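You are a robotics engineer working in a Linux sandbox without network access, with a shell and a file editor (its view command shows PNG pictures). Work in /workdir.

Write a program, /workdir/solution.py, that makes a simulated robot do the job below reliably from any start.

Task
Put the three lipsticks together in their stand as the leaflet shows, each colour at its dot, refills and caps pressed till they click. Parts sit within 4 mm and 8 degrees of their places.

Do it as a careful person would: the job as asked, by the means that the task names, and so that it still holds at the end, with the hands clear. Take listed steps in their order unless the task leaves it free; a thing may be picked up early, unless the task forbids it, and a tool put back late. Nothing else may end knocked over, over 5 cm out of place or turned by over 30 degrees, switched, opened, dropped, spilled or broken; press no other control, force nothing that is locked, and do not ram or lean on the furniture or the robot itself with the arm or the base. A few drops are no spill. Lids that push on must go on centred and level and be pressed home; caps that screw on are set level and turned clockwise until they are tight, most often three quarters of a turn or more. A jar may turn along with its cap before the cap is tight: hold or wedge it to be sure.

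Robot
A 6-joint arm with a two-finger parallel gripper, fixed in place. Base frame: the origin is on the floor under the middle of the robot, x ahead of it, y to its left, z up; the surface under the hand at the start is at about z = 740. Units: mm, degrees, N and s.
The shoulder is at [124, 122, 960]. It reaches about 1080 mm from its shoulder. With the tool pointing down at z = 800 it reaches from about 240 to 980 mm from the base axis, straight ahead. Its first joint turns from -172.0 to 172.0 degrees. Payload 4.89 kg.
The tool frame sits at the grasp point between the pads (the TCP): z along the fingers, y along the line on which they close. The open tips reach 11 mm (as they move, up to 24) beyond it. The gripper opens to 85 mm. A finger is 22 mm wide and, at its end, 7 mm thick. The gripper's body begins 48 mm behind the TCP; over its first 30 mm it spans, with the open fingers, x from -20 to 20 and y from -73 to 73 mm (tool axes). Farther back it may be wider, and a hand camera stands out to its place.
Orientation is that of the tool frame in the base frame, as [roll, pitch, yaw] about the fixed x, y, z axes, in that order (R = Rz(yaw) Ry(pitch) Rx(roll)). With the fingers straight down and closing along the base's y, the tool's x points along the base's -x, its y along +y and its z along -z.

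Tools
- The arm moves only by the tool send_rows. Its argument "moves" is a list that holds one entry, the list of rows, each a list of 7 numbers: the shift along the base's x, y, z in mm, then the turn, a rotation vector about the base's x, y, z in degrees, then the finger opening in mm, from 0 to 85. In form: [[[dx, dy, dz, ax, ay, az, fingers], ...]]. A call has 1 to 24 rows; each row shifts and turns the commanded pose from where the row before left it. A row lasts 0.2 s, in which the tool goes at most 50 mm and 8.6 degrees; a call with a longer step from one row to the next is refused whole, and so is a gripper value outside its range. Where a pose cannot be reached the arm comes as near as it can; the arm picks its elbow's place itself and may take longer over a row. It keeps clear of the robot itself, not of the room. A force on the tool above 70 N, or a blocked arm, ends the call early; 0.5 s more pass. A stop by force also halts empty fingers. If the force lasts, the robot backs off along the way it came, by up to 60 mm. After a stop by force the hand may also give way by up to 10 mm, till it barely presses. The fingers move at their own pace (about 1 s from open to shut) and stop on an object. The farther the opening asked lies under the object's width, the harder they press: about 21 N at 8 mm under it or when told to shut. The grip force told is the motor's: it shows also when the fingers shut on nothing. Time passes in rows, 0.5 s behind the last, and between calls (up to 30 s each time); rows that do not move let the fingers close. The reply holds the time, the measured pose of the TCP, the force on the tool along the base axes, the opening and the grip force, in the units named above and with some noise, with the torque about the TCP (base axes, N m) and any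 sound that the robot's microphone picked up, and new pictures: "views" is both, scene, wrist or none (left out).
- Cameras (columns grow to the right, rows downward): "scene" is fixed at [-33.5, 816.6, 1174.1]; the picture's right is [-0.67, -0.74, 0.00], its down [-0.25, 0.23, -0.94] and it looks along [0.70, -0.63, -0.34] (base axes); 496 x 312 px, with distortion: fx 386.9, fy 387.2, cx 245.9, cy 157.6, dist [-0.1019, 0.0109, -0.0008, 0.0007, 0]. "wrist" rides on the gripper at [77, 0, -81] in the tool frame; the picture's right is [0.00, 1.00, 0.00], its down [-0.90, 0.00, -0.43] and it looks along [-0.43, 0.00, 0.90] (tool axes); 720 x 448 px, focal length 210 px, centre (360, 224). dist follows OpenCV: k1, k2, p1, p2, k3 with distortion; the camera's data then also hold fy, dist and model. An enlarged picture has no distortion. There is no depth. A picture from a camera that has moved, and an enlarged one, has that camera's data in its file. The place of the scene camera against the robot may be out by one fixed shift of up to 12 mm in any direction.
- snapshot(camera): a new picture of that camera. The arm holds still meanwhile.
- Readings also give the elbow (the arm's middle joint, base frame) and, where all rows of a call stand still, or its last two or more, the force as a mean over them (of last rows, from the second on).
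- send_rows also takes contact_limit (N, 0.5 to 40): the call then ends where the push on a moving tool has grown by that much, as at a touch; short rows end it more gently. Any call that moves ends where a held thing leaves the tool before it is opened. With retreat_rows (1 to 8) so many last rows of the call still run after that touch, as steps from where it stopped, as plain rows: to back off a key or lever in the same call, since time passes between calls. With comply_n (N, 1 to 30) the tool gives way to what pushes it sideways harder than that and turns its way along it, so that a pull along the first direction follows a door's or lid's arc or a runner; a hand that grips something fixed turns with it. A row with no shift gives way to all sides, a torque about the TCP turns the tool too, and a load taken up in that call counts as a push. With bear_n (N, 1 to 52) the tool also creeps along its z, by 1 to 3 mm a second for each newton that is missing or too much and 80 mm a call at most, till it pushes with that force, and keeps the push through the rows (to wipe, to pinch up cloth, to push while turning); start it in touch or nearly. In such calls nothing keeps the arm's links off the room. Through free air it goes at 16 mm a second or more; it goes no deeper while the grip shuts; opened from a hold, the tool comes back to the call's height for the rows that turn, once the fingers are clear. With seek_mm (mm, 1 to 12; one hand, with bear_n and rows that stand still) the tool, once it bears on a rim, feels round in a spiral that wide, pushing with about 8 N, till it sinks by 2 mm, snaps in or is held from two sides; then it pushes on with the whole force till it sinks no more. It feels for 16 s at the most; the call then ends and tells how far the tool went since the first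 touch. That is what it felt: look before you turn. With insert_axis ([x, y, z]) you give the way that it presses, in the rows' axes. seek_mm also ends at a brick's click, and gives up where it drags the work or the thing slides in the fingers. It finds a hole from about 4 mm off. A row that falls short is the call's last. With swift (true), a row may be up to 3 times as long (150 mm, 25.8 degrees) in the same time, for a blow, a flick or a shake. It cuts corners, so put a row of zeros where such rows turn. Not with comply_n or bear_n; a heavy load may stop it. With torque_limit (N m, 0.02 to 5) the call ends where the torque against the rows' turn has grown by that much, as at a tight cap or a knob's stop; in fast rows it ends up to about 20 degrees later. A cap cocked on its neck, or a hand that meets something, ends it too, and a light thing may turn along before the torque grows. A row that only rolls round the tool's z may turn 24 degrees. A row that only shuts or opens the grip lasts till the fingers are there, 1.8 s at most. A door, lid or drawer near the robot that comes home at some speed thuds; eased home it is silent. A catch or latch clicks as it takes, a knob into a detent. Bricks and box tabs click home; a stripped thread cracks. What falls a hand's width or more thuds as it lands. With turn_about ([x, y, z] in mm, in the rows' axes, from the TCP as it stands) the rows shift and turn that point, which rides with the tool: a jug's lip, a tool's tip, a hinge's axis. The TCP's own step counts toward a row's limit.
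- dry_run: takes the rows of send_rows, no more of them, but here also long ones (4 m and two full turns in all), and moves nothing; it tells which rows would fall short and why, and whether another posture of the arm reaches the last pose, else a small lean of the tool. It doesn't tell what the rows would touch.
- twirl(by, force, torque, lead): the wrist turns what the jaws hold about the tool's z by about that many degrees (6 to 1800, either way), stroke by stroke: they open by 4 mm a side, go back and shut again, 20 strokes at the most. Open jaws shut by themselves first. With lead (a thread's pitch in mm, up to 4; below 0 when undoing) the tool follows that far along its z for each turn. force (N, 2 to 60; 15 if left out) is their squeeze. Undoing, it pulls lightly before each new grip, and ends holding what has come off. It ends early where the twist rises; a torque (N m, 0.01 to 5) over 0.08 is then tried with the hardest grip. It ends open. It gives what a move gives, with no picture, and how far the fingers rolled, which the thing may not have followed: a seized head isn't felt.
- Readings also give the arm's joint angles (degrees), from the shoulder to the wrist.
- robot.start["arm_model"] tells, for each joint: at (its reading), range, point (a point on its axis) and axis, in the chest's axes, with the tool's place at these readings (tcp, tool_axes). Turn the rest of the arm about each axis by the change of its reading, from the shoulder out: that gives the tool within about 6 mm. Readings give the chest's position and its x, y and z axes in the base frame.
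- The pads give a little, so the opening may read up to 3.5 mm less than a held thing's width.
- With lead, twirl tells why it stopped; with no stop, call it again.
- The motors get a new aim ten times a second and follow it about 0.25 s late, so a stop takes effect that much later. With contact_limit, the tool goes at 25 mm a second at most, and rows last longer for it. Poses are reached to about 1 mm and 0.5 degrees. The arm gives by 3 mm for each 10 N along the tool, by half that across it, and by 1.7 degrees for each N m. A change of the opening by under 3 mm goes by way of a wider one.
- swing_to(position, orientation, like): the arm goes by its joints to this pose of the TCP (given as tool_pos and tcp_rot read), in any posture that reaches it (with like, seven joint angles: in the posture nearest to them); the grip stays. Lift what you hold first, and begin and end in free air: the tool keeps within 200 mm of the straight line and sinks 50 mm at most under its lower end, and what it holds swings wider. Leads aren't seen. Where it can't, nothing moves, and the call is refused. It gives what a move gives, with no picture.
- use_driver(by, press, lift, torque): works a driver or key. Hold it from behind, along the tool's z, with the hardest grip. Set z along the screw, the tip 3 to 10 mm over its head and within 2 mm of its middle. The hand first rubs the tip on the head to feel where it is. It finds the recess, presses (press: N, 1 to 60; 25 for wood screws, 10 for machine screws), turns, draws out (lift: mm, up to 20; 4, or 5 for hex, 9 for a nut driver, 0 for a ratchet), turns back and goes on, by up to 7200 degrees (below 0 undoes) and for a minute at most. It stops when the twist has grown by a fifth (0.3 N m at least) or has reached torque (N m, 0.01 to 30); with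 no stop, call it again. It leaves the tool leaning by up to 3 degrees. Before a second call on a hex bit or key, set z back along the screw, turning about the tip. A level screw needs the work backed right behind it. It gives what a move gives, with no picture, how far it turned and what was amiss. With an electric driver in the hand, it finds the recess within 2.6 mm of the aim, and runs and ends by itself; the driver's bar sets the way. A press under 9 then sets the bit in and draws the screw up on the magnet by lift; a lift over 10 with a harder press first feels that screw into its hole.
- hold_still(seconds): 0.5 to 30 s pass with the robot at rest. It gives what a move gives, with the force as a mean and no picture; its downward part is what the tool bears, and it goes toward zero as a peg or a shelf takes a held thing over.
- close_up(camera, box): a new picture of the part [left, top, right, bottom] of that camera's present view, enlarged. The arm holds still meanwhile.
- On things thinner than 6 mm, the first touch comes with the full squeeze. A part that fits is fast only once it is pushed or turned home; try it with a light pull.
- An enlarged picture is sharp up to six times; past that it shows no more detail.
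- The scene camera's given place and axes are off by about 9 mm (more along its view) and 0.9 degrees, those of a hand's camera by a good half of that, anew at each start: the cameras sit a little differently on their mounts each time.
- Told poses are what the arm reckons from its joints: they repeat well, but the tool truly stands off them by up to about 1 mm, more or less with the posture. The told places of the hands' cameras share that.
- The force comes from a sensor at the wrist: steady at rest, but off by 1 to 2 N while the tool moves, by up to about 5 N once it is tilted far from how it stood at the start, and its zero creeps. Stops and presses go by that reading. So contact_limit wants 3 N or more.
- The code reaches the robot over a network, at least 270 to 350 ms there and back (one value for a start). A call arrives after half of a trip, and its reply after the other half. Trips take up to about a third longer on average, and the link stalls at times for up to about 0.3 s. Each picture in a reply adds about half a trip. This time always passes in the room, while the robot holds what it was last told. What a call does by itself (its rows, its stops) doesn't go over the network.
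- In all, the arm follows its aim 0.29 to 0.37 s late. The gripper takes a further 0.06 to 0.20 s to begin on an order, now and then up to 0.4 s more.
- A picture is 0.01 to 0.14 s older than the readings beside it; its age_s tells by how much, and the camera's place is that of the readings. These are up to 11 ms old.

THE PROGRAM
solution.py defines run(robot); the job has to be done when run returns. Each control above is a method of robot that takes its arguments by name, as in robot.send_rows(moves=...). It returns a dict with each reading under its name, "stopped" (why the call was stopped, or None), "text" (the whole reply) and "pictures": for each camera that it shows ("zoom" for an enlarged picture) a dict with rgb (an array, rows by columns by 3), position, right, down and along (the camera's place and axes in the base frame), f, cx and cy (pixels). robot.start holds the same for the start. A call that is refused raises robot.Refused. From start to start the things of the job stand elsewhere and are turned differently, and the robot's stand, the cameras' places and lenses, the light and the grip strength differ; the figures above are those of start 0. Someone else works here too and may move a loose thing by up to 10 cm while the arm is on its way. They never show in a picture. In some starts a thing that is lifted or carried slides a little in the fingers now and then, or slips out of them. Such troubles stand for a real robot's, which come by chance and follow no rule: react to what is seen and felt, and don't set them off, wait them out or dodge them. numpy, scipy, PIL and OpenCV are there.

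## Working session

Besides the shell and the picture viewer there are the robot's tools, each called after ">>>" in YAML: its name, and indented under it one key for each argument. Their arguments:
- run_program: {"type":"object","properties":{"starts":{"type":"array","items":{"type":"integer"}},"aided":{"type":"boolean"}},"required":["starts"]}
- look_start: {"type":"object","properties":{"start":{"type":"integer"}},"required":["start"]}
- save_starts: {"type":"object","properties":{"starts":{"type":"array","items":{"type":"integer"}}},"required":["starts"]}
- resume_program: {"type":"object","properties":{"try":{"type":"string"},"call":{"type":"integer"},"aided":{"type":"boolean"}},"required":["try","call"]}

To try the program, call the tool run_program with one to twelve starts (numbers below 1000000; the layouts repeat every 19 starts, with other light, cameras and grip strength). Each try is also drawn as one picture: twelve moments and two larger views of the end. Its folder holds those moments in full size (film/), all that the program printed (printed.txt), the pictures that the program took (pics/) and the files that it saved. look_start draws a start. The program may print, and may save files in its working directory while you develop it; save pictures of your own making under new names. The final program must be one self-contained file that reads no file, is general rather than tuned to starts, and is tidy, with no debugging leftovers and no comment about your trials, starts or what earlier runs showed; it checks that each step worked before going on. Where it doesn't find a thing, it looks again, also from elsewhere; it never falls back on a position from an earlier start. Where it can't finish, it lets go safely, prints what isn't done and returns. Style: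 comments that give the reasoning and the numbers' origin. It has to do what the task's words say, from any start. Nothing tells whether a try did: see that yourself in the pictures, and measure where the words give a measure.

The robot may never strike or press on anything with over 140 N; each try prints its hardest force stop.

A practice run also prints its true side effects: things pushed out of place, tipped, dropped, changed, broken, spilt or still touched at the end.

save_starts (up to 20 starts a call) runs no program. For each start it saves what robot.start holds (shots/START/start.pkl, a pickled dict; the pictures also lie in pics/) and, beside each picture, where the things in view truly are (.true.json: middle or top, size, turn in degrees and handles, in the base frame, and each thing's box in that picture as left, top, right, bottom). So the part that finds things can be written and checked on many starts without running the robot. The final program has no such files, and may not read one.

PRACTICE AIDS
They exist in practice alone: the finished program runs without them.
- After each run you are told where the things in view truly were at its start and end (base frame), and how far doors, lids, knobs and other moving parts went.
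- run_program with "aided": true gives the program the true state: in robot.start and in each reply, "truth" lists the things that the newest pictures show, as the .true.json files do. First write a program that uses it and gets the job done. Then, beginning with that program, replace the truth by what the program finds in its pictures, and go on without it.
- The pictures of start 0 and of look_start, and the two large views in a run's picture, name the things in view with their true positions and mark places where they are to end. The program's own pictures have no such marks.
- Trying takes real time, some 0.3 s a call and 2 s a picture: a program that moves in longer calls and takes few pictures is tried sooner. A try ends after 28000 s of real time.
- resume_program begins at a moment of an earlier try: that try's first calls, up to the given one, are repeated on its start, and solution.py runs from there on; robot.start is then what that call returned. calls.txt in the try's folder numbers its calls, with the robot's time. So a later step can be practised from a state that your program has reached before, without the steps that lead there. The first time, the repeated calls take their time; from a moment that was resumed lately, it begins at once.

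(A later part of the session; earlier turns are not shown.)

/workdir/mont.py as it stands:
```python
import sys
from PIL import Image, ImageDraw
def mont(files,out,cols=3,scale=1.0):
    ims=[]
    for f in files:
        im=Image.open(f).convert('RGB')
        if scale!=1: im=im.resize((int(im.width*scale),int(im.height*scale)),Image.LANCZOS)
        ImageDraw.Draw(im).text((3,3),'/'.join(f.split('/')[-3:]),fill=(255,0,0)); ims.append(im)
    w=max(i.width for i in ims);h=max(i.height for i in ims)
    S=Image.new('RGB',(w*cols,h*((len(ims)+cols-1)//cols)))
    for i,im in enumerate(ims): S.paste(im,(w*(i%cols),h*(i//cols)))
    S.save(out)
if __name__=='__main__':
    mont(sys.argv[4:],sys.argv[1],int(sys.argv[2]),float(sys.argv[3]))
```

View /workdir/v/a.png

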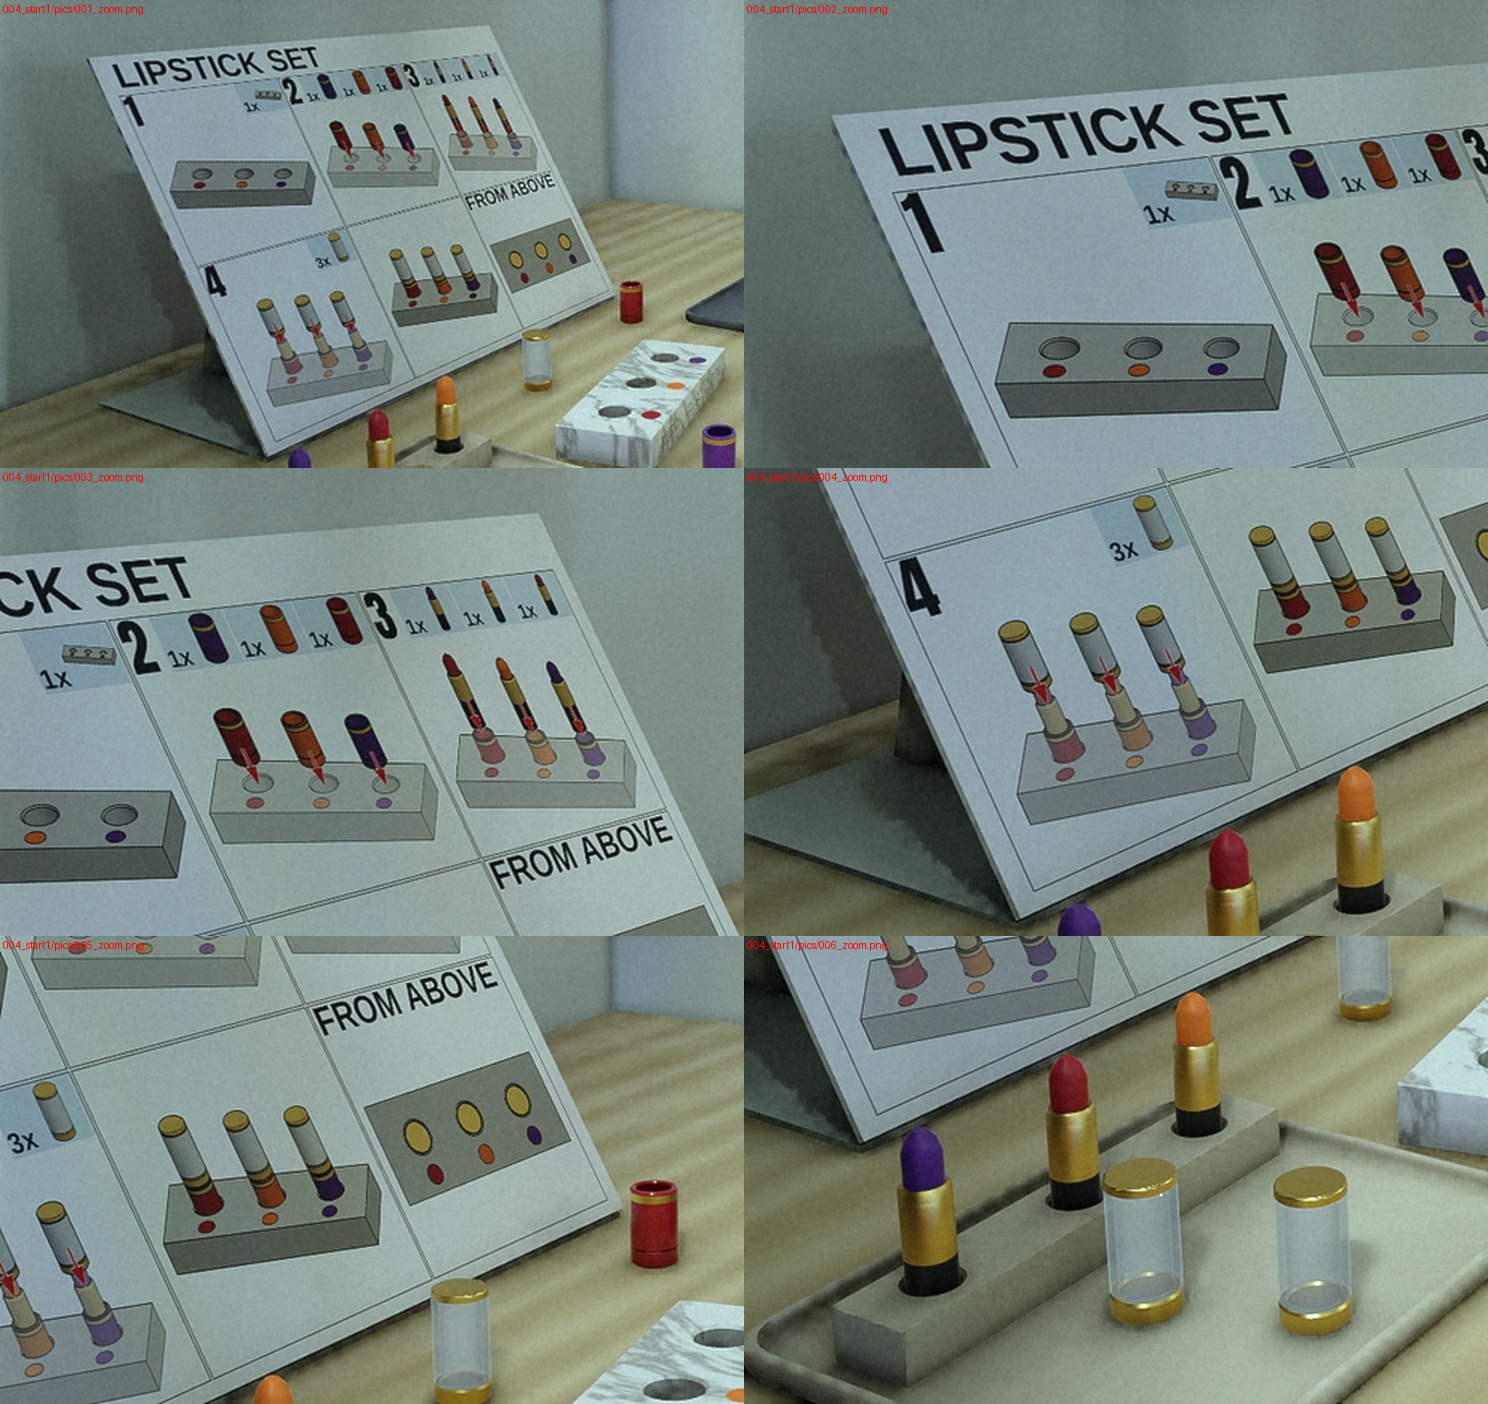

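View /workdir/v/b.png

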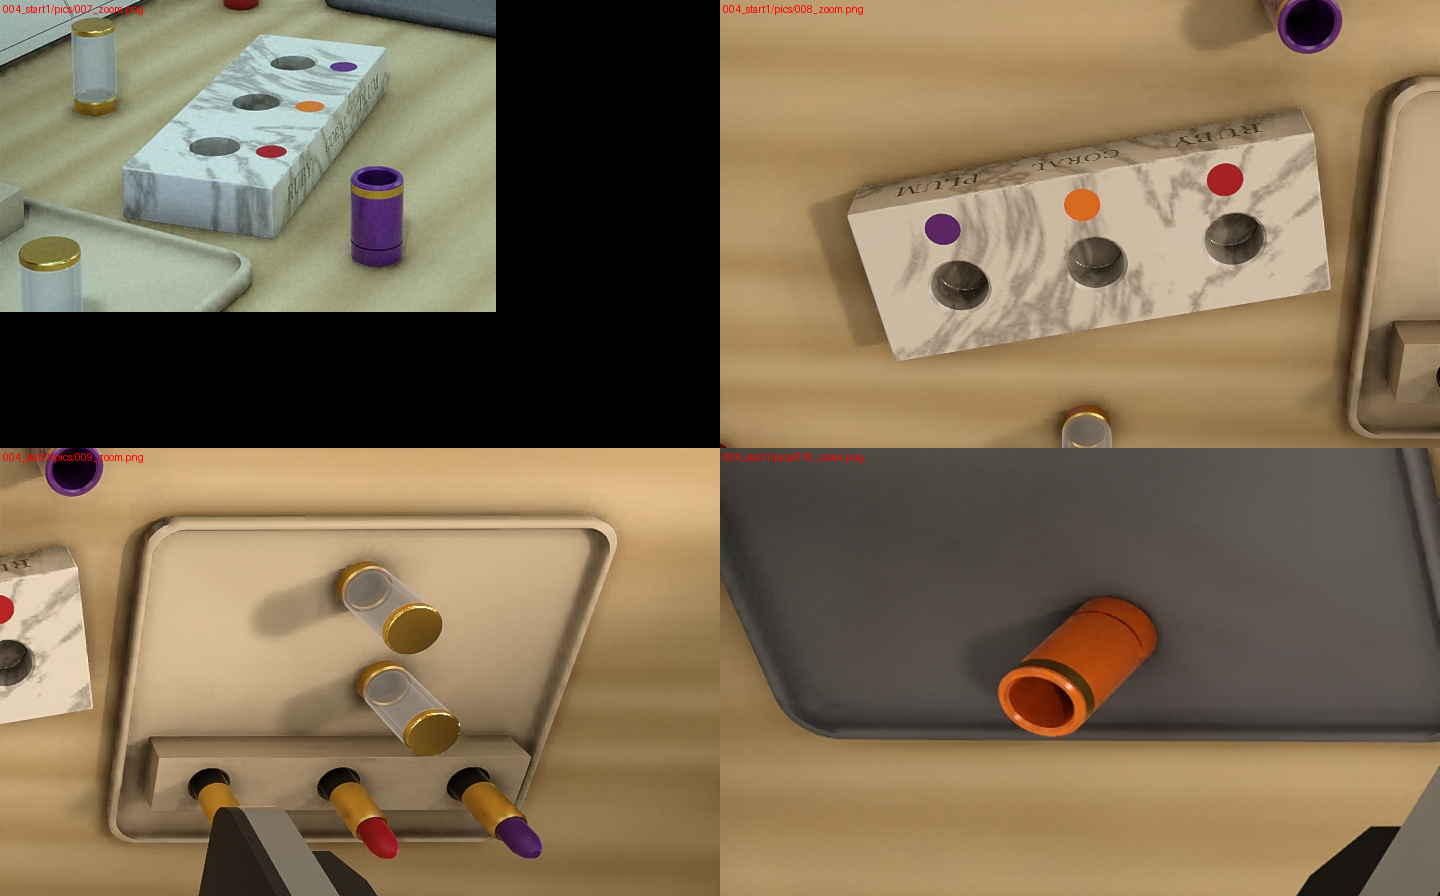

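```bash
cd /workdir && python3 -c "
import numpy, scipy, cv2, PIL; print(numpy.__version__, scipy.__version__, cv2.__version__, PIL.__version__)
import importlib
for m in ('matplotlib','torch','sklearn','numba','skimage'):
    print(m, importlib.util.find_spec(m) is not None)
"; free -g; which gcc cc; cat > t.py <<'E'
import json, numpy as np, pickle
c=json.load(open('runs/004_start1/pics/008_zoom.json'))
def bp(u,v,z):
    d=np.array(c['along'])+(u-c['cx'])/c['f']*np.array(c['right'])+(v-c['cy'])/c['f']*np.array(c['down'])
    p=np.array(c['position']); return p+d*(z-p[2])/d[2]
P={k:bp(*uv,764) for k,uv in dict(c1=(129,215),c2=(593,132),c3=(610,289),c4=(178,359),dp=(222.5,229),do=(362,204.5),dr=(505,179.5),hp=(241,285),ho=(377,262),hr=(515,238),hol=(347,262),hor=(407,262),dol=(344,204.5),dor=(380,204.5)).items()}
m=np.mean([P[k] for k in('c1','c2','c3','c4')],0); print(m)
ex=P['dp']-P['dr']; ex/=np.linalg.norm(ex); ey=np.cross([0,0,1],ex); print(np.degrees(np.arctan2(ex[1],ex[0])))
for k,p in P.items(): print(k,np.round([(p-m)@ex,(p-m)@ey],1))
from scipy.spatial.transform import Rotation as Rot
for s in range(19):
    d=pickle.load(open(f'shots/{s}/start.pkl','rb'))
    w=d['pictures']['wrist']; R=Rot.from_euler('xyz',d['tcp_rot'],degrees=True).as_matrix()
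    print(s,np.round(R.T@(w['position']-d['tool_pos']),1),np.round(R.T@w['along'],3),np.round(R.T@w['right'],3),w['f'],w['rgb'].shape,d['arm_model']['point'][0],'dist' in w,d['pictures']['scene']['f'])
E
python3 t.py
```

```text
2.3.5 1.16.1 4.12.0 12.3.0
matplotlib False
torch False
sklearn False
numba False
skimage False
               total        used        free      shared  buff/cache   available
Mem:               3           0           3           0           0           3
Swap:              0           0           0
[577.73177289 200.4591927  764.        ]
-78.76347197610274
c1 [ 88.7 -34.1]
c2 [-88.5 -34.3]
c3 [-88.4  34.5]
c4 [88.2 33.9]
dp [ 55.2 -21.3]
do [  0.5 -21.3]
dr [-54.2 -21.3]
hp [54.3  4.5]
ho [-0.3  4.6]
hr [-54.6   4.4]
hol [11.2  2.3]
hor [-11.8   6.8]
dol [  7.2 -22.6]
dor [ -6.2 -20. ]
0 [ 77.6  -0.2 -81.1] [-0.431  0.001  0.902] [ 0.001  1.    -0.001] 209.5 (448, 720, 3) [60.0, 0.0, 0.0] False 386.9
1 [ 76.5  -0.1 -80.9] [-0.429 -0.001  0.903] [0.001 1.    0.001] 209.5 (448, 720, 3) [60.0, 0.0, 0.0] False 386.9
2 [ 76.8   0.7 -81.1] [-0.431 -0.     0.902] [-0.001  1.    -0.   ] 209.5 (448, 720, 3) [60.0, 0.0, 0.0] False 386.9
3 [ 76.8  -0.3 -81. ] [-0.43   0.001  0.903] [-0.     1.    -0.001] 209.5 (448, 720, 3) [60.0, 0.0, 0.0] False 386.9
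4 [ 76.7   0.3 -81. ] [-0.431  0.001  0.902] [ 0.     1.    -0.001] 209.5 (448, 720, 3) [60.0, 0.0, 0.0] False 386.9
5 [ 76.3   0.3 -81.1] [-0.429  0.001  0.903] [-0.001  1.    -0.001] 209.5 (448, 720, 3) [60.0, 0.0, 0.0] False 371.3
6 [ 77.    0.3 -81.2] [-0.43  -0.001  0.903] [-0.001  1.     0.001] 209.5 (448, 720, 3) [60.0, 0.0, 0.0] False 386.9
7 [ 77.    0.5 -81. ] [-0.43  -0.     0.903] [-0.001  1.    -0.   ] 209.5 (448, 720, 3) [60.0, 0.0, 0.0] False 386.9
8 [ 77.3  -0.3 -81.2] [-0.431  0.001  0.902] [ 0.     1.    -0.001] 209.5 (448, 720, 3) [60.0, 0.0, 0.0] False 386.9
9 [ 76.4  -0.3 -80.6] [-0.431 -0.     0.903] [ 0.  1. -0.] 209.5 (448, 720, 3) [60.0, 0.0, 0.0] False 386.9
10 [ 77.1   0.4 -81. ] [-0.43  -0.     0.903] [0.002 1.    0.001] 209.5 (448, 720, 3) [60.0, 0.0, 0.0] False 386.9
11 [ 77.7   0.1 -80.9] [-0.43  -0.002  0.903] [-0.001  1.     0.002] 209.5 (448, 720, 3) [60.0, 0.0, 0.0] False 386.9
12 [ 76.5  -0.1 -81.2] [-0.43  -0.     0.903] [0. 1. 0.] 209.5 (448, 720, 3) [60.0, 0.0, 0.0] False 386.9
13 [ 76.4  -0.  -81.2] [-0.43   0.     0.903] [ 0.  1. -0.] 209.5 (448, 720, 3) [60.0, 0.0, 0.0] False 386.9
14 [ 76.4   0.1 -80.9] [-0.431  0.     0.903] [ 0.  1. -0.] 209.5 (448, 720, 3) [60.0, 0.0, 0.0] False 386.9
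15 [ 77.   -0.5 -80.9] [-0.432 -0.     0.902] [0.    1.    0.001] 209.5 (448, 720, 3) [60.0, 0.0, 0.0] False 386.9
16 [ 76.9  -0.4 -80.7] [-0.43   0.001  0.903] [-0.     1.    -0.001] 209.5 (448, 720, 3) [60.0, 0.0, 0.0] False 386.9
17 [ 77.5   0.1 -81.2] [-0.431  0.001  0.903] [-0.001  1.    -0.002] 209.5 (448, 720, 3) [60.0, 0.0, 0.0] False 386.9
18 [ 76.3  -0.1 -81. ] [-0.431 -0.     0.902] [-0.  1.  0.] 209.5 (448, 720, 3) [60.0, 0.0, 0.0] False 386.9which: no gcc in (/usr/local/sbin:/usr/local/bin:/usr/sbin:/usr/bin:/sbin:/bin)
which: no cc in (/usr/local/sbin:/usr/local/bin:/usr/sbin:/usr/bin:/sbin:/bin)
```

```bash
cd /workdir && cat > solution.py <<'E'
import numpy as np, pickle
from scipy.spatial.transform import Rotation as Rot
DOWN=np.diag([-1.,1,-1])
def Rz(d): return Rot.from_euler('z',d,degrees=True).as_matrix()
def tool(yaw,lean=0): return Rz(yaw)@Rot.from_euler('y',-lean,degrees=True).as_matrix()@DOWN
class Arm:
    def __init__(s,robot):
        s.robot=robot; s.take(robot.start); s.grip=85; s.shots=[]
    def take(s,r):
        s.r=r; s.pos=np.array(r['tool_pos']); s.R=Rot.from_euler('xyz',r['tcp_rot'],degrees=True).as_matrix(); return r
    def rows(s,rows,tag='',**k):
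        r=s.take(s.robot.send_rows(moves=[[list(map(float,x)) for x in rows]],views='none',**k))
        extra={a:b for a,b in r.items() if a not in ('text','clock','tool_pos','tcp_rot','wrist_force','torque','opening','grip_force','joint angles','elbow','chest position','chest axes','pictures','truth',"joints allow a turn about the tool's z of") and b is not None}
        print(tag,r['clock'],r['tool_pos'],r['tcp_rot'],'F',r['wrist_force'],'T',r['torque'],'o',r['opening'],r['grip_force'],extra)
        return r
    def move(s,pos,R=None,grip=None,step=45,tag='',still=1,**k):
        if grip is not None: s.grip=grip
        d=np.array(pos,float)-s.pos
        a=np.zeros(3) if R is None else Rot.from_matrix(R@s.R.T).as_rotvec(degrees=True)
        n=max(1,int(np.ceil(max(np.linalg.norm(d)/step,np.linalg.norm(a)/8.4))))
        rows=[[*(d/n),*(a/n),s.grip]]*n+[[0]*6+[s.grip]]*still
        for i in range(0,len(rows),24): r=s.rows(rows[i:i+24],tag+str(np.round(pos,1)),**k)
        return r
    def hand(s,o):
        s.grip=o; return s.rows([[0]*6+[o]],'hand')
    def zoom(s,pt,half,tag=''):
        Rc=s.R@np.array([[0,1,0],[-.9026,0,-.4305],[-.4305,0,.9026]]).T; pc=s.pos+s.R@[77,0,-81]
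        q=Rc.T@(np.array(pt)-pc); u,v=360+209.5*q[:2]/q[2]; h=max(224/6,209.5*half/q[2]); w=h*720/448
        u=np.clip(u,w,720-w); v=np.clip(v,h,448-h)
        r=s.robot.close_up(camera='wrist',box=[float(u-w),float(v-h),float(u+w),float(v+h)])
        s.shots.append(dict(tag=tag,pic=r['pictures']['zoom'],pos=s.pos,R=s.R,truth=r.get('truth'))); return r
def run(robot):
    A=Arm(robot); T=robot.start['truth']
    get=lambda n:[t for t in T if t['name']==n]
    st=get('lipstick stand')[0]; c=np.array(st['centre']); c[2]=764
    for yaw,lean,d in ((0,0,120),(60,0,120),(-60,0,120),(0,-25,150),(0,15,120),(0,0,220)):
        R=tool(yaw,lean); A.move(c+[0,0,d]-Rz(yaw)@[d*np.tan(np.radians(lean)),0,0],R,85)
        A.zoom(c,80,'cal')
    A.move(c+[0,0,150],tool(0),40)
    hole=c+Rz(st['yaw'])@[55,4.5,0]
    ca=np.array(get('purple lipstick case')[0]['centre']); foot=ca[2]-18
    A.move([*ca[:2],880]); A.zoom(ca,30,'case'); A.move([*ca[:2],foot+45]); A.zoom(ca+[0,0,10],30,'case0')
    A.hand(0); A.zoom(ca+[0,0,10],30,'case1')
    A.move([*ca[:2],880]); A.zoom(A.pos-[0,0,25],30,'held')
    A.move([*hole[:2],880]); A.move([*hole[:2],764+45+4]); A.zoom(hole+[0,0,15],30,'over')
    A.move([*hole[:2],740+45],contact_limit=8,step=3,tag='ins'); A.rows([[0]*7]*3); A.zoom(hole+[0,0,10],30,'in')
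    A.hand(40); A.move([*hole[:2],880]); r=A.zoom(hole,30,'done')
    print([t for t in r['truth'] if 'purple' in t['name'] or 'stand' in t['name']])
    rf=np.array(get('purple refill')[0]['centre'])
    A.move([*rf[:2],900]); A.zoom(rf,40,'refill'); A.move([*rf[:2],744+32+23]); A.zoom(rf+[0,0,10],30,'r0')
    A.hand(0); A.zoom(rf+[0,0,10],30,'r1')
    A.move([*rf[:2],900]); A.zoom(A.pos-[0,0,25],30,'held')
    A.move([*hole[:2],900]); A.move([*hole[:2],790+55]); A.zoom(hole+[0,0,35],30,'over')
    A.move([*hole[:2],745+55],contact_limit=6,step=3,tag='ins'); A.rows([[0]*7]*3); A.zoom(hole+[0,0,30],30,'in')
    for i in range(6):
        A.rows([[0,0,-1.5,0,0,0,0]]+[[0]*7]*2)
    A.zoom(hole+[0,0,30],30,'in')
    A.hand(40); A.move([*hole[:2],900]); r=A.zoom(hole+[0,0,20],30,'done')
    print([t for t in r['truth'] if 'purple' in t['name'] or 'stand' in t['name']])
    pickle.dump(A.shots,open('shots.pkl','wb'))
E
```

```text
(no output)
```

>>> run_program:
  starts: [1]
  aided: true

```text
start 1: the program ran to its end; ended at 77 s after 54 calls; force stops 0; side effects: none; picture: runs/005_start1/film.png
truly, at the start (base frame, mm): lipstick stand middle [575.0, 199.0, 752.0], turned -79.0 degrees; red lipstick case middle [697.0, 22.0, 758.0], turned -38.0 degrees; orange lipstick case middle [618.0, -93.0, 762.0], turned -16.0 degrees; purple lipstick case middle [478.0, 273.0, 758.0], turned 159.0 degrees; red refill middle [635.0, 412.0, 777.0], turned 90.0 degrees; clear cap middle [590.0, 430.0, 766.0], turned 137.0 degrees; orange refill middle [635.0, 352.0, 777.0], turned 90.0 degrees; clear cap middle [541.0, 410.0, 766.0], turned 0.0 degrees; purple refill middle [635.0, 472.0, 777.0], turned 90.0 degrees; clear cap middle [678.0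, 196.0, 762.0], turned -161.0 degrees; refill tray middle [595.0, 412.0, 751.0], turned -90.0 degrees; lipstick case tray middle [568.0, -94.0, 745.0], turned -91.0 degrees; lipstick leaflet middle [847.0, 180.0, 873.0], turned -92.0 degrees
truly, at the end (base frame, mm): lipstick stand middle [575.0, 199.0, 752.0], turned -79.0 degrees; red lipstick case middle [697.0, 22.0, 758.0], turned -38.0 degrees; orange lipstick case middle [618.0, -93.0, 762.0], turned -16.0 degrees; purple lipstick case middle [591.0, 146.0, 766.0], turned 157.0 degrees; red refill middle [635.0, 412.0, 777.0], turned 90.0 degrees; clear cap middle [590.0, 430.0, 766.0], turned 137.0 degrees; orange refill middle [635.0, 352.0, 777.0], turned 90.0 degrees; clear cap middle [541.0, 410.0, 766.0], turned 0.0 degrees; purple refill middle [591.0, 146.0, 789.0], turned 90.0 degrees; clear cap middle [678.0, 196.0, 762.0], turned -161.0 degrees; lipstick leaflet middle [847.0, 180.0, 873.0], turned -92.0 degrees; lipstick case tray middle [568.0, -94.0, 745.0], turned -91.0 degrees; refill tray middle [595.0, 412.0, 751.0], turned -90.0 degrees

[635. 472. 900.] 51.4 [635.0, 471.8, 900.1] [179.9, 0.1, -179.8] F [0.2, -0.4, -0.3] T [0.01, 0.03, -0.01] o 15.7 34.7 {}
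[589.9 145.9 900. ] 54.7 [590.7, 145.6, 900.6] [179.9, 0.1, -179.8] F [-0.1, -0.4, -0.8] T [0.03, 0.0, 0.0] o 15.7 35.1 {}
[589.9 145.9 845. ] 56.2 [589.8, 146.3, 844.7] [179.9, 0.1, -179.8] F [0.5, -0.2, 0.1] T [0.02, 0.06, 0.0] o 15.7 34.5 {}
ins[589.9 145.9 800. ] 60.2 [590.0, 146.2, 811.4] [179.9, 0.1, -179.8] F [0.4, 0.0, 0.2] T [-0.02, 0.0, 0.02] o 15.7 35.1 {'stopped': "stopped in row 14: the force on the tool changed by as much as was asked; the commanded pose now lies on the row's line, as far along as the tool got", 'heard': 'snap', 'stopped in row 14': "the force on the tool changed by as much as was asked; the commanded pose now lies on the row's line, as far along as the tool got"}
 61.8 [590.0, 146.2, 811.4] [179.9, 0.1, -179.8] F [0.2, 0.0, 0.1] T [-0.05, 0.01, 0.0] o 15.7 34.7 {'mean force': [0.18, -0.09, 0.31]}
 63.8 [590.1, 146.2, 811.3] [179.9, 0.1, -179.8] F [-0.3, -0.4, 4.7] T [0.04, 0.09, -0.01] o 15.7 34.7 {'mean force': [-0.37, -0.08, 4.14]}
 65.3 [590.0, 145.9, 811.3] [179.8, 0.2, -179.8] F [0.6, 0.4, 6.9] T [0.05, 0.06, 0.03] o 15.7 34.9 {'mean force': [0.45, 0.73, 6.8]}
 66.8 [590.2, 146.3, 811.2] [180.0, 0.2, -179.8] F [-0.7, -1.1, 9.1] T [-0.08, 0.03, 0.01] o 15.7 34.6 {'mean force': [-0.45, -1.32, 9.06]}
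 68.4 [590.3, 146.0, 811.2] [179.8, 0.3, -179.8] F [-0.2, 0.7, 13.9] T [0.05, 0.13, 0.05] o 15.7 35.3 {'mean force': [-0.38, 0.57, 13.83]}
 70.0 [590.4, 146.1, 811.1] [-180.0, 0.4, -179.8] F [0.1, -0.7, 15.7] T [-0.01, 0.14, 0.04] o 15.7 35.2 {'mean force': [-0.13, -0.85, 15.83]}
 71.5 [590.7, 146.3, 811.1] [-180.0, 0.4, -179.8] F [-0.9, -1.2, 20.5] T [0.05, 0.12, 0.02] o 15.7 34.7 {'mean force': [-0.87, -0.93, 20.22]}
hand 74.3 [590.8, 146.4, 811.5] [179.9, 0.4, -179.8] F [0.3, -0.1, 0.0] T [0.0, 0.05, 0.02] o 40.0 0.0 {'mean force': [0.27, -0.1, 0.09]}
[589.9 145.9 900. ] 75.9 [588.5, 145.2, 891.5] [179.7, 0.1, -179.8] F [-0.1, 0.1, -0.1] T [-0.01, 0.0, -0.01] o 40.0 0.2 {}
[{'name': 'lipstick stand', 'centre': [575.0, 199.0, 752.0], 'size': [180.0, 70.0, 24.0], 'yaw': -79.0, 'tilt': 0, 'foot_top_z': [740.0, 764.0]}, {'name': 'purple lipstick case', 'centre': [591.0, 146.0, 766.0], 'size': [22.0, 22.0, 36.0], 'yaw': 157.0, 'tilt': 0, 'foot_top_z': [748.0, 784.0]}, {'name': 'purple refill', 'centre': [591.0, 146.0, 789.0], 'size': [16.0, 16.0, 66.0], 'yaw': 90.0, 'tilt': 0, 'foot_top_z': [756.0, 823.0]}]
```

```bash
cd /workdir && cut -c1-260 runs/005_start1/printed.txt | head -24; ls runs/005_start1/pics/*.png | wc -l; python3 mont.py v/a.png 3 0.7 $(ls runs/005_start1/pics/*zoom*.png | tail -15)
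```

```text
[575. 199. 884.] 2.0 [574.7, 199.0, 883.8] [-180.0, -0.1, 180.0] F [0.0, -0.4, -0.4] T [0.04, -0.01, 0.0] o 85.1 0.0 {}
[575. 199. 884.] 5.2 [574.8, 199.1, 884.1] [179.9, 0.0, -120.0] F [0.0, -0.4, -0.2] T [0.05, -0.05, 0.04] o 85.1 0.0 {}
[575. 199. 884.] 9.9 [574.7, 199.1, 884.2] [-179.9, 0.1, 120.1] F [0.2, -0.2, 0.0] T [0.0, 0.03, 0.01] o 85.1 0.0 {}
[644.9 199.  914. ] 13.2 [645.0, 198.4, 913.3] [-179.8, -25.0, 179.8] F [0.3, -1.8, -0.3] T [0.19, 0.08, -0.07] o 85.1 0.1 {}
[542.8 199.  884. ] 15.8 [543.3, 199.3, 884.1] [180.0, 15.0, -179.8] F [0.1, 0.5, -0.1] T [-0.04, -0.02, -0.01] o 85.1 0.1 {}
[575. 199. 984.] 18.0 [575.0, 198.8, 984.2] [-179.9, 0.0, 179.7] F [-0.2, -0.1, -0.4] T [0.01, -0.04, 0.01] o 85.1 0.1 {}
[575. 199. 914.] 20.6 [575.0, 198.8, 913.6] [179.9, 0.1, -179.8] F [0.0, -0.2, 0.1] T [-0.01, -0.01, 0.02] o 40.3 0.1 {}
[478. 273. 880.] 22.4 [478.4, 273.4, 880.2] [179.9, 0.1, -179.8] F [0.5, -0.3, 0.4] T [0.02, 0.07, 0.02] o 40.3 0.0 {}
[478. 273. 785.] 24.6 [477.7, 273.3, 785.3] [179.9, 0.0, -179.8] F [-0.1, 0.1, 0.4] T [-0.04, -0.02, 0.02] o 40.3 0.1 {}
hand 26.8 [477.7, 273.2, 785.4] [179.9, 0.1, -179.8] F [0.0, 0.0, -0.3] T [-0.03, -0.01, 0.04] o 20.3 34.8 {'mean force': [0.12, -0.07, -0.06]}
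[478. 273. 880.] 29.0 [478.2, 273.3, 879.7] [179.9, 0.0, -179.8] F [0.2, -0.7, -0.8] T [0.09, 0.03, 0.0] o 20.3 34.5 {}
[589.9 145.9 880. ] 31.6 [590.2, 144.8, 880.0] [179.9, 0.1, -179.8] F [0.1, -0.3, -0.5] T [0.02, 0.02, 0.02] o 20.3 34.6 {}
[589.9 145.9 813. ] 33.1 [589.2, 145.9, 812.8] [179.9, 0.1, -179.8] F [0.2, -0.1, -0.3] T [0.01, 0.02, 0.02] o 20.3 34.3 {}
ins[589.9 145.9 785. ] 36.5 [590.3, 146.3, 795.6] [179.9, 0.1, -179.8] F [0.3, -0.3, 0.5] T [0.03, 0.05, 0.0] o 20.3 35.0 {'stopped': "stopped in row 9: the force on the tool changed by as much as was asked; the commanded pose now lies on the row's line, as fa
 38.0 [590.2, 146.3, 795.6] [179.9, 0.1, -179.8] F [0.8, -0.6, 1.0] T [0.06, 0.05, 0.02] o 20.3 34.7 {'mean force': [0.53, -0.5, 0.37]}
hand 40.0 [590.2, 146.3, 795.6] [179.9, 0.1, -179.8] F [0.1, 0.0, 0.3] T [-0.02, 0.01, 0.01] o 40.3 0.1 {'mean force': [0.23, -0.44, 0.15]}
[589.9 145.9 880. ] 41.5 [589.6, 145.7, 879.7] [179.9, 0.1, -179.8] F [0.2, 0.0, -0.2] T [-0.03, 0.06, 0.02] o 40.3 0.0 {}
[{'name': 'lipstick stand', 'centre': [575.0, 199.0, 752.0], 'size': [180.0, 70.0, 24.0], 'yaw': -79.0, 'tilt': 0, 'foot_top_z': [740.0, 764.0]}, {'name': 'purple lipstick case', 'centre': [591.0, 147.0, 766.0], 'size': [22.0, 22.0, 36.0], 'yaw': 158.0, 'tilt'
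[635. 472. 900.] 44.8 [635.3, 472.6, 899.6] [180.0, 0.1, -179.8] F [-0.1, -0.3, -0.3] T [0.03, -0.03, 0.03] o 40.3 0.1 {}
[635. 472. 799.] 47.0 [635.3, 472.0, 799.2] [179.9, 0.1, -179.8] F [0.6, -0.3, -0.1] T [0.04, 0.08, 0.01] o 40.3 0.0 {}
hand 49.2 [635.2, 472.0, 799.3] [179.9, 0.1, -179.8] F [0.5, -0.7, 0.1] T [0.11, 0.08, 0.03] o 15.7 34.9 {'mean force': [0.49, -0.47, -0.2]}
[635. 472. 900.] 51.4 [635.0, 471.8, 900.1] [179.9, 0.1, -179.8] F [0.2, -0.4, -0.3] T [0.01, 0.03, -0.01] o 15.7 34.7 {}
[589.9 145.9 900. ] 54.7 [590.7, 145.6, 900.6] [179.9, 0.1, -179.8] F [-0.1, -0.4, -0.8] T [0.03, 0.0, 0.0] o 15.7 35.1 {}
[589.9 145.9 845. ] 56.2 [589.8, 146.3, 844.7] [179.9, 0.1, -179.8] F [0.5, -0.2, 0.1] T [0.02, 0.06, 0.0] o 15.7 34.5 {}
23
```

View /workdir/v/a.png

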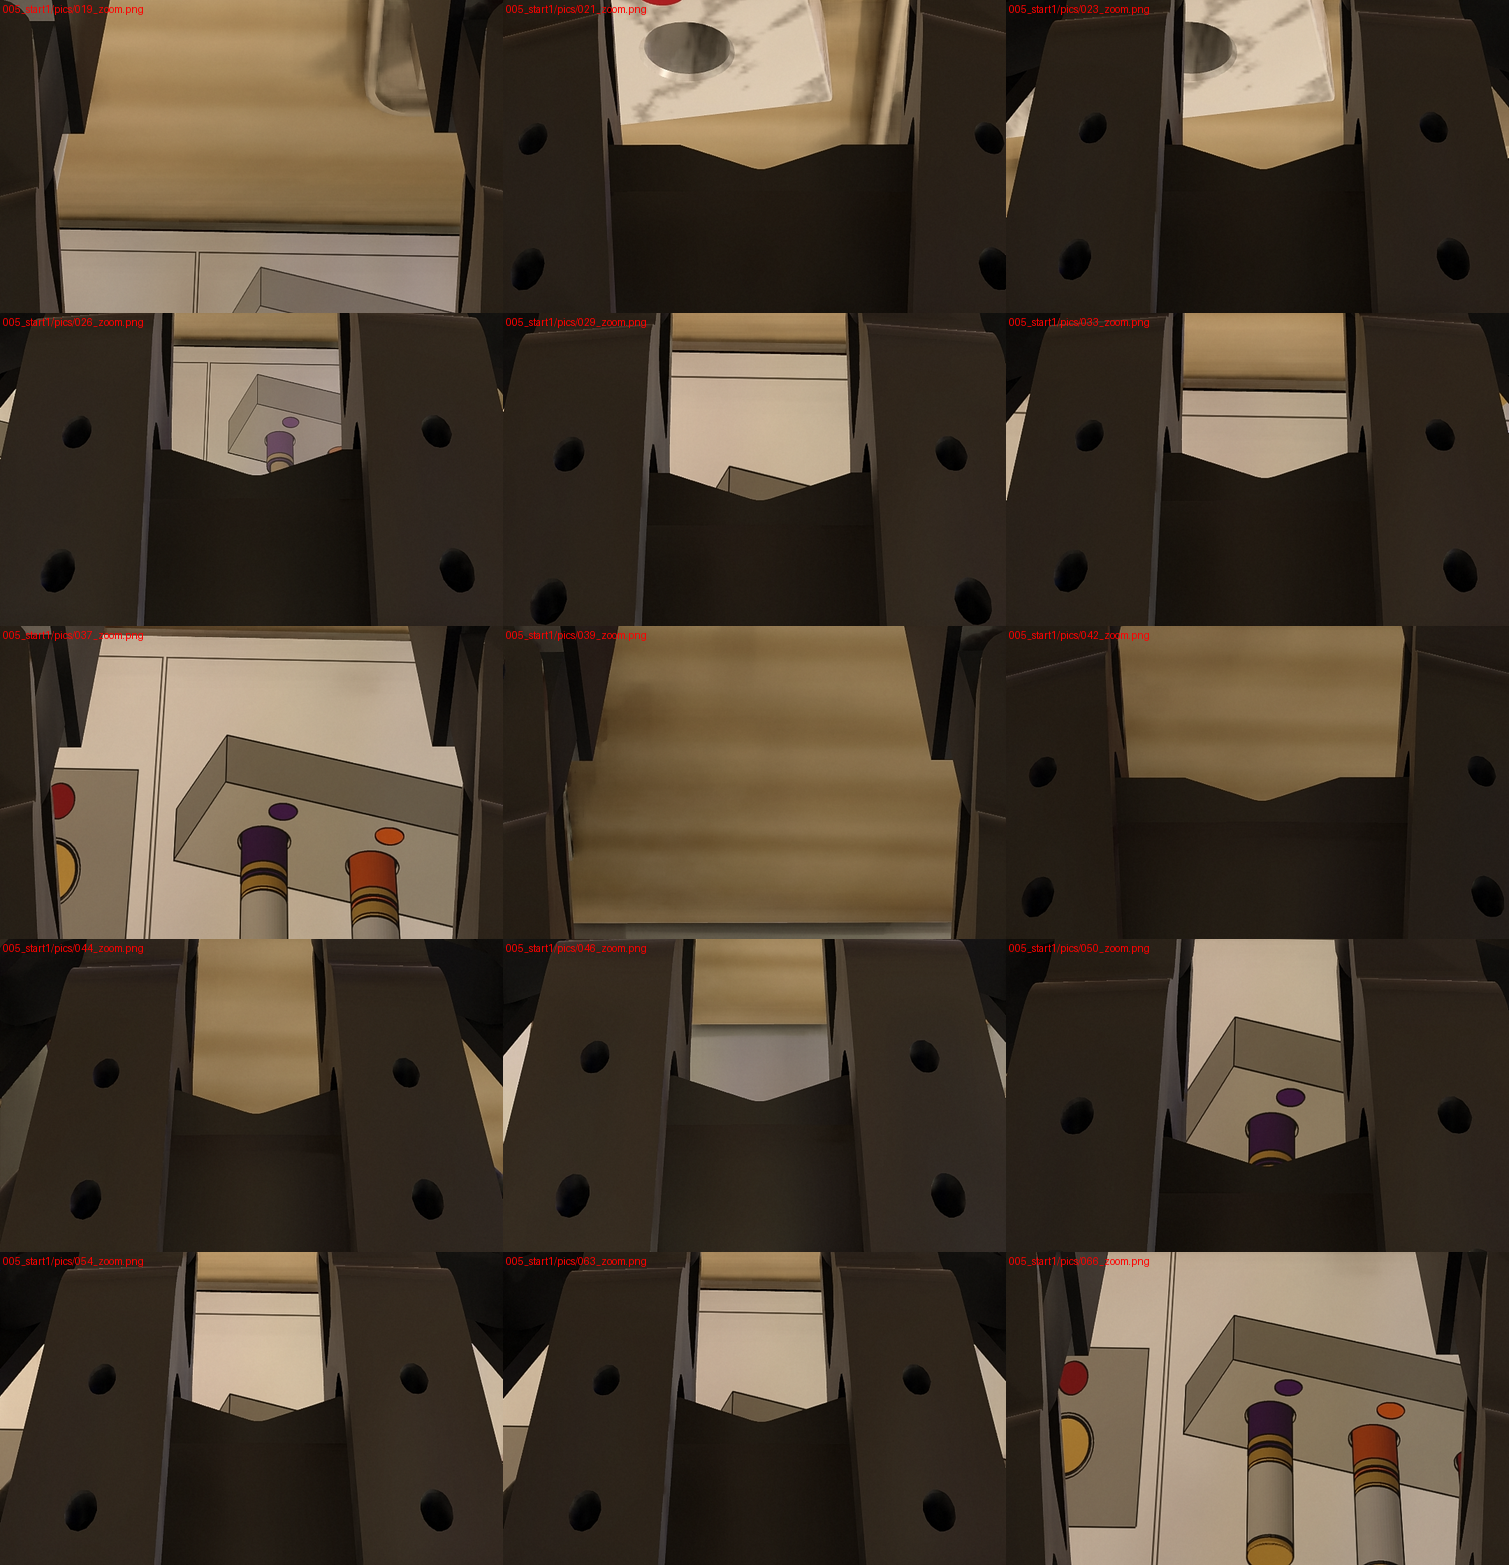

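```bash
cd /workdir && python3 - <<'E'
s=open('solution.py').read()
s=s.replace("u,v=360+209.5*q[:2]/q[2]","u,v=np.array([360,224])+209.5*q[:2]/q[2]")
s=s.replace("""    for i in range(6):
        A.rows([[0,0,-1.5,0,0,0,0]]+[[0]*7]*2)
    A.zoom(hole+[0,0,30],30,'in')
""","")
s=s.replace("    pickle.dump","""    ca=np.array(get('clear cap')[1]['centre']); foot=ca[2]-22
    A.move([*ca[:2],890]); A.zoom(ca,30,'cap'); A.move([*ca[:2],foot+45]); A.zoom(ca+[0,0,5],30,'cap0')
    A.hand(0); A.zoom(ca+[0,0,5],30,'cap1')
    A.move([*ca[:2],900]); A.zoom(A.pos-[0,0,25],30,'held')
    A.move([*hole[:2],900]); A.move([*hole[:2],826+45]); A.zoom(hole+[0,0,60],30,'over')
    A.move([*hole[:2],780+45],contact_limit=5,step=3,tag='ins'); A.rows([[0]*7]*3); A.zoom(hole+[0,0,30],30,'in')
    for i in range(6):
        A.rows([[0,0,-1,0,0,0,0]]+[[0]*7]*2)
    A.rows([[0,0,6,0,0,0,0]]+[[0]*7]*2)
    for i in range(3):
        A.rows([[0,0,1,0,0,0,0]]+[[0]*7]*2)
    A.rows([[0,0,-3,0,0,0,0]]+[[0]*7]*2)
    A.hand(40); A.move([*hole[:2],920]); r=A.zoom(hole+[0,0,30],40,'done')
    pickle.dump""")
open('solution.py','w').write(s)
E
```

```text
(no output)
```

>>> run_program:
  starts: [1]
  aided: true

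```text
start 1: the program ran to its end; ended at 109 s after 75 calls; force stops 0; side effects: none; picture: runs/006_start1/film.png
truly, at the start (base frame, mm): lipstick stand middle [575.0, 199.0, 752.0], turned -79.0 degrees; red lipstick case middle [697.0, 22.0, 758.0], turned -38.0 degrees; orange lipstick case middle [618.0, -93.0, 762.0], turned -16.0 degrees; purple lipstick case middle [478.0, 273.0, 758.0], turned 159.0 degrees; red refill middle [635.0, 412.0, 777.0], turned 90.0 degrees; clear cap middle [590.0, 430.0, 766.0], turned 137.0 degrees; orange refill middle [635.0, 352.0, 777.0], turned 90.0 degrees; clear cap middle [541.0, 410.0, 766.0], turned 0.0 degrees; purple refill middle [635.0, 472.0, 777.0], turned 90.0 degrees; clear cap middle [678.0, 196.0, 762.0], turned -161.0 degrees; refill tray middle [595.0, 412.0, 751.0], turned -90.0 degrees; lipstick case tray middle [568.0, -94.0, 745.0], turned -91.0 degrees; lipstick leaflet middle [847.0, 180.0, 873.0], turned -92.0 degrees
truly, at the end (base frame, mm): lipstick stand middle [575.0, 199.0, 752.0], turned -79.0 degrees; red lipstick case middle [697.0, 22.0, 758.0], turned -38.0 degrees; orange lipstick case middle [618.0, -93.0, 762.0], turned -16.0 degrees; purple lipstick case middle [485.0, 288.0, 751.0], turned 175.0 degrees; red refill middle [635.0, 412.0, 777.0], turned 90.0 degrees; clear cap middle [590.0, 430.0, 766.0], turned 137.0 degrees; orange refill middle [635.0, 352.0, 777.0], turned 90.0 degrees; clear cap middle [589.0, 146.0, 799.0], turned -11.0 degrees; purple refill middle [589.0, 146.0, 781.0], turned 88.0 degrees; clear cap middle [678.0, 196.0, 762.0], turned -161.0 degrees; lipstick leaflet middle [847.0, 180.0, 873.0], turned -92.0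 degrees; lipstick case tray middle [568.0, -94.0, 745.0], turned -91.0 degrees; refill tray middle [595.0, 412.0, 751.0], turned -90.0 degrees
 {'mean force': [0.11, -0.15, 0.16]}
[541. 410. 900.] 76.9 [540.7, 409.6, 900.6] [179.8, -0.2, -179.9] F [0.5, -0.3, -0.7] T [0.04, 0.09, 0.01] o 21.6 34.9 {}
[589.9 145.9 900. ] 79.8 [590.7, 145.8, 899.3] [179.8, -0.1, -179.9] F [0.1, 0.1, 0.2] T [-0.01, 0.03, 0.0] o 21.6 35.0 {}
[589.9 145.9 871. ] 81.1 [589.9, 145.6, 870.7] [179.7, -0.1, -179.9] F [0.0, -0.5, 0.0] T [0.06, 0.01, 0.01] o 21.6 34.6 {}
ins[589.9 145.9 825. ] 85.9 [590.0, 145.9, 824.5] [179.8, -0.2, -179.9] F [0.4, -0.4, 0.0] T [0.06, 0.06, 0.03] o 21.6 34.9 {}
 87.4 [590.0, 145.9, 824.5] [179.7, -0.1, -179.9] F [0.4, -0.4, -0.4] T [0.06, 0.06, 0.01] o 21.6 34.8 {'mean force': [0.44, -0.27, -0.13]}
 89.5 [589.9, 145.9, 823.5] [179.7, -0.1, -179.9] F [0.4, 0.2, -0.4] T [-0.05, 0.07, 0.02] o 21.6 34.6 {'mean force': [0.14, 0.0, -0.14]}
 91.0 [589.9, 145.9, 822.3] [179.7, -0.1, -179.9] F [0.4, 0.0, -0.4] T [-0.01, 0.05, 0.0] o 21.6 34.8 {'mean force': [0.2, -0.06, -0.26]}
 92.5 [590.1, 145.8, 821.8] [179.8, -0.1, -179.9] F [0.4, -0.8, 0.6] T [0.03, 0.04, 0.01] o 21.6 35.0 {'mean force': [0.47, -0.41, 0.33]}
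 94.0 [589.9, 145.8, 821.1] [179.8, -0.1, -179.9] F [0.9, -0.2, 0.3] T [-0.04, 0.01, 0.01] o 21.6 34.6 {'mean force': [0.72, -0.29, 0.74], 'heard': 'snap'}
 95.5 [589.9, 145.9, 821.1] [179.7, -0.1, -179.9] F [-0.2, -0.2, 2.5] T [0.0, -0.03, 0.03] o 21.6 35.0 {'mean force': [-0.04, -0.18, 2.59]}
 97.1 [590.1, 145.9, 820.9] [179.7, -0.1, -179.9] F [-0.5, -0.2, 5.2] T [0.03, -0.01, 0.01] o 21.6 35.2 {'mean force': [-0.61, -0.12, 5.06]}
 98.6 [590.1, 145.8, 824.4] [179.7, -0.1, -179.9] F [-0.3, -0.4, -0.7] T [0.03, -0.03, 0.01] o 21.6 34.7 {'mean force': [-0.07, -0.39, -0.57]}
 100.1 [589.9, 146.0, 825.3] [179.7, -0.1, -179.9] F [0.6, -0.5, -0.8] T [0.06, 0.07, 0.02] o 21.6 35.3 {'mean force': [0.15, -0.38, -0.86]}
 101.7 [590.0, 145.9, 826.2] [179.7, -0.1, -179.9] F [0.0, -0.2, -0.4] T [0.0, 0.02, -0.01] o 21.6 35.2 {'mean force': [0.25, -0.45, -0.57]}
 103.2 [589.9, 146.0, 827.2] [179.7, -0.1, -179.9] F [-0.3, 0.3, -0.8] T [-0.04, -0.03, 0.01] o 21.6 34.8 {'mean force': [0.02, -0.3, -0.54]}
 104.7 [589.9, 145.8, 824.9] [179.7, -0.1, -179.9] F [0.2, -0.6, -0.1] T [0.07, 0.01, 0.02] o 21.6 34.9 {'mean force': [0.19, -0.19, -0.32]}
hand 106.2 [589.9, 145.8, 824.9] [179.7, -0.1, -179.9] F [0.5, -0.5, -0.1] T [0.05, 0.06, 0.02] o 40.8 0.1 {'mean force': [0.14, -0.5, -0.19]}
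[589.9 145.9 920. ] 108.0 [589.4, 145.9, 919.8] [179.7, -0.1, -179.9] F [0.1, -0.4, -0.5] T [0.04, 0.03, 0.01] o 40.8 0.1 {}
```

```bash
cd /workdir && cut -c1-330 runs/006_start1/printed.txt | sed -n 8,16p; python3 mont.py v/a.png 4 0.5 $(ls runs/006_start1/pics/*zoom*.png | tail -21)
```

```text
[478. 273. 880.] 22.4 [477.9, 273.3, 880.3] [180.0, 0.0, 180.0] F [0.5, -0.3, 0.4] T [0.02, 0.07, 0.02] o 40.3 0.0 {}
[478. 273. 785.] 24.6 [477.7, 273.6, 791.0] [179.0, 0.1, -179.8] F [-2.8, 0.2, 17.6] T [0.46, 0.02, 0.1] o 41.6 2.4 {}
hand 27.0 [478.1, 272.6, 784.5] [179.6, -0.1, -179.9] F [0.1, -0.7, -0.2] T [0.07, 0.02, 0.02] o 0.0 28.6 {'mean force': [-0.12, -0.8, 0.86]}
[478. 273. 880.] 29.2 [478.0, 273.8, 880.4] [179.6, 0.0, -179.9] F [0.0, -0.8, -0.3] T [0.11, 0.0, 0.0] o 0.0 27.7 {}
[589.9 145.9 880. ] 31.8 [589.6, 144.7, 879.8] [179.5, -0.1, -179.9] F [0.9, 0.0, -0.4] T [-0.03, 0.13, 0.01] o 0.0 28.1 {}
[589.9 145.9 813. ] 33.4 [590.2, 146.2, 813.3] [179.6, -0.1, -179.9] F [0.4, -0.3, -0.2] T [0.05, 0.05, 0.03] o 0.0 27.9 {}
ins[589.9 145.9 785. ] 37.0 [590.1, 146.3, 786.3] [179.5, -0.1, -179.9] F [-0.5, -0.1, 3.5] T [-0.02, 0.03, 0.03] o 0.0 28.1 {}
 38.5 [590.1, 146.3, 786.3] [179.5, -0.1, -179.9] F [-0.4, 0.1, 3.6] T [-0.05, 0.03, 0.05] o 0.0 27.8 {'mean force': [-0.31, -0.25, 3.39]}
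hand 40.7 [590.1, 146.7, 786.0] [179.6, 0.0, -179.9] F [-0.4, 0.7, 4.0] T [-0.09, 0.05, 0.02] o 40.0 0.3 {'mean force': [-0.43, 0.45, 3.99]}
```

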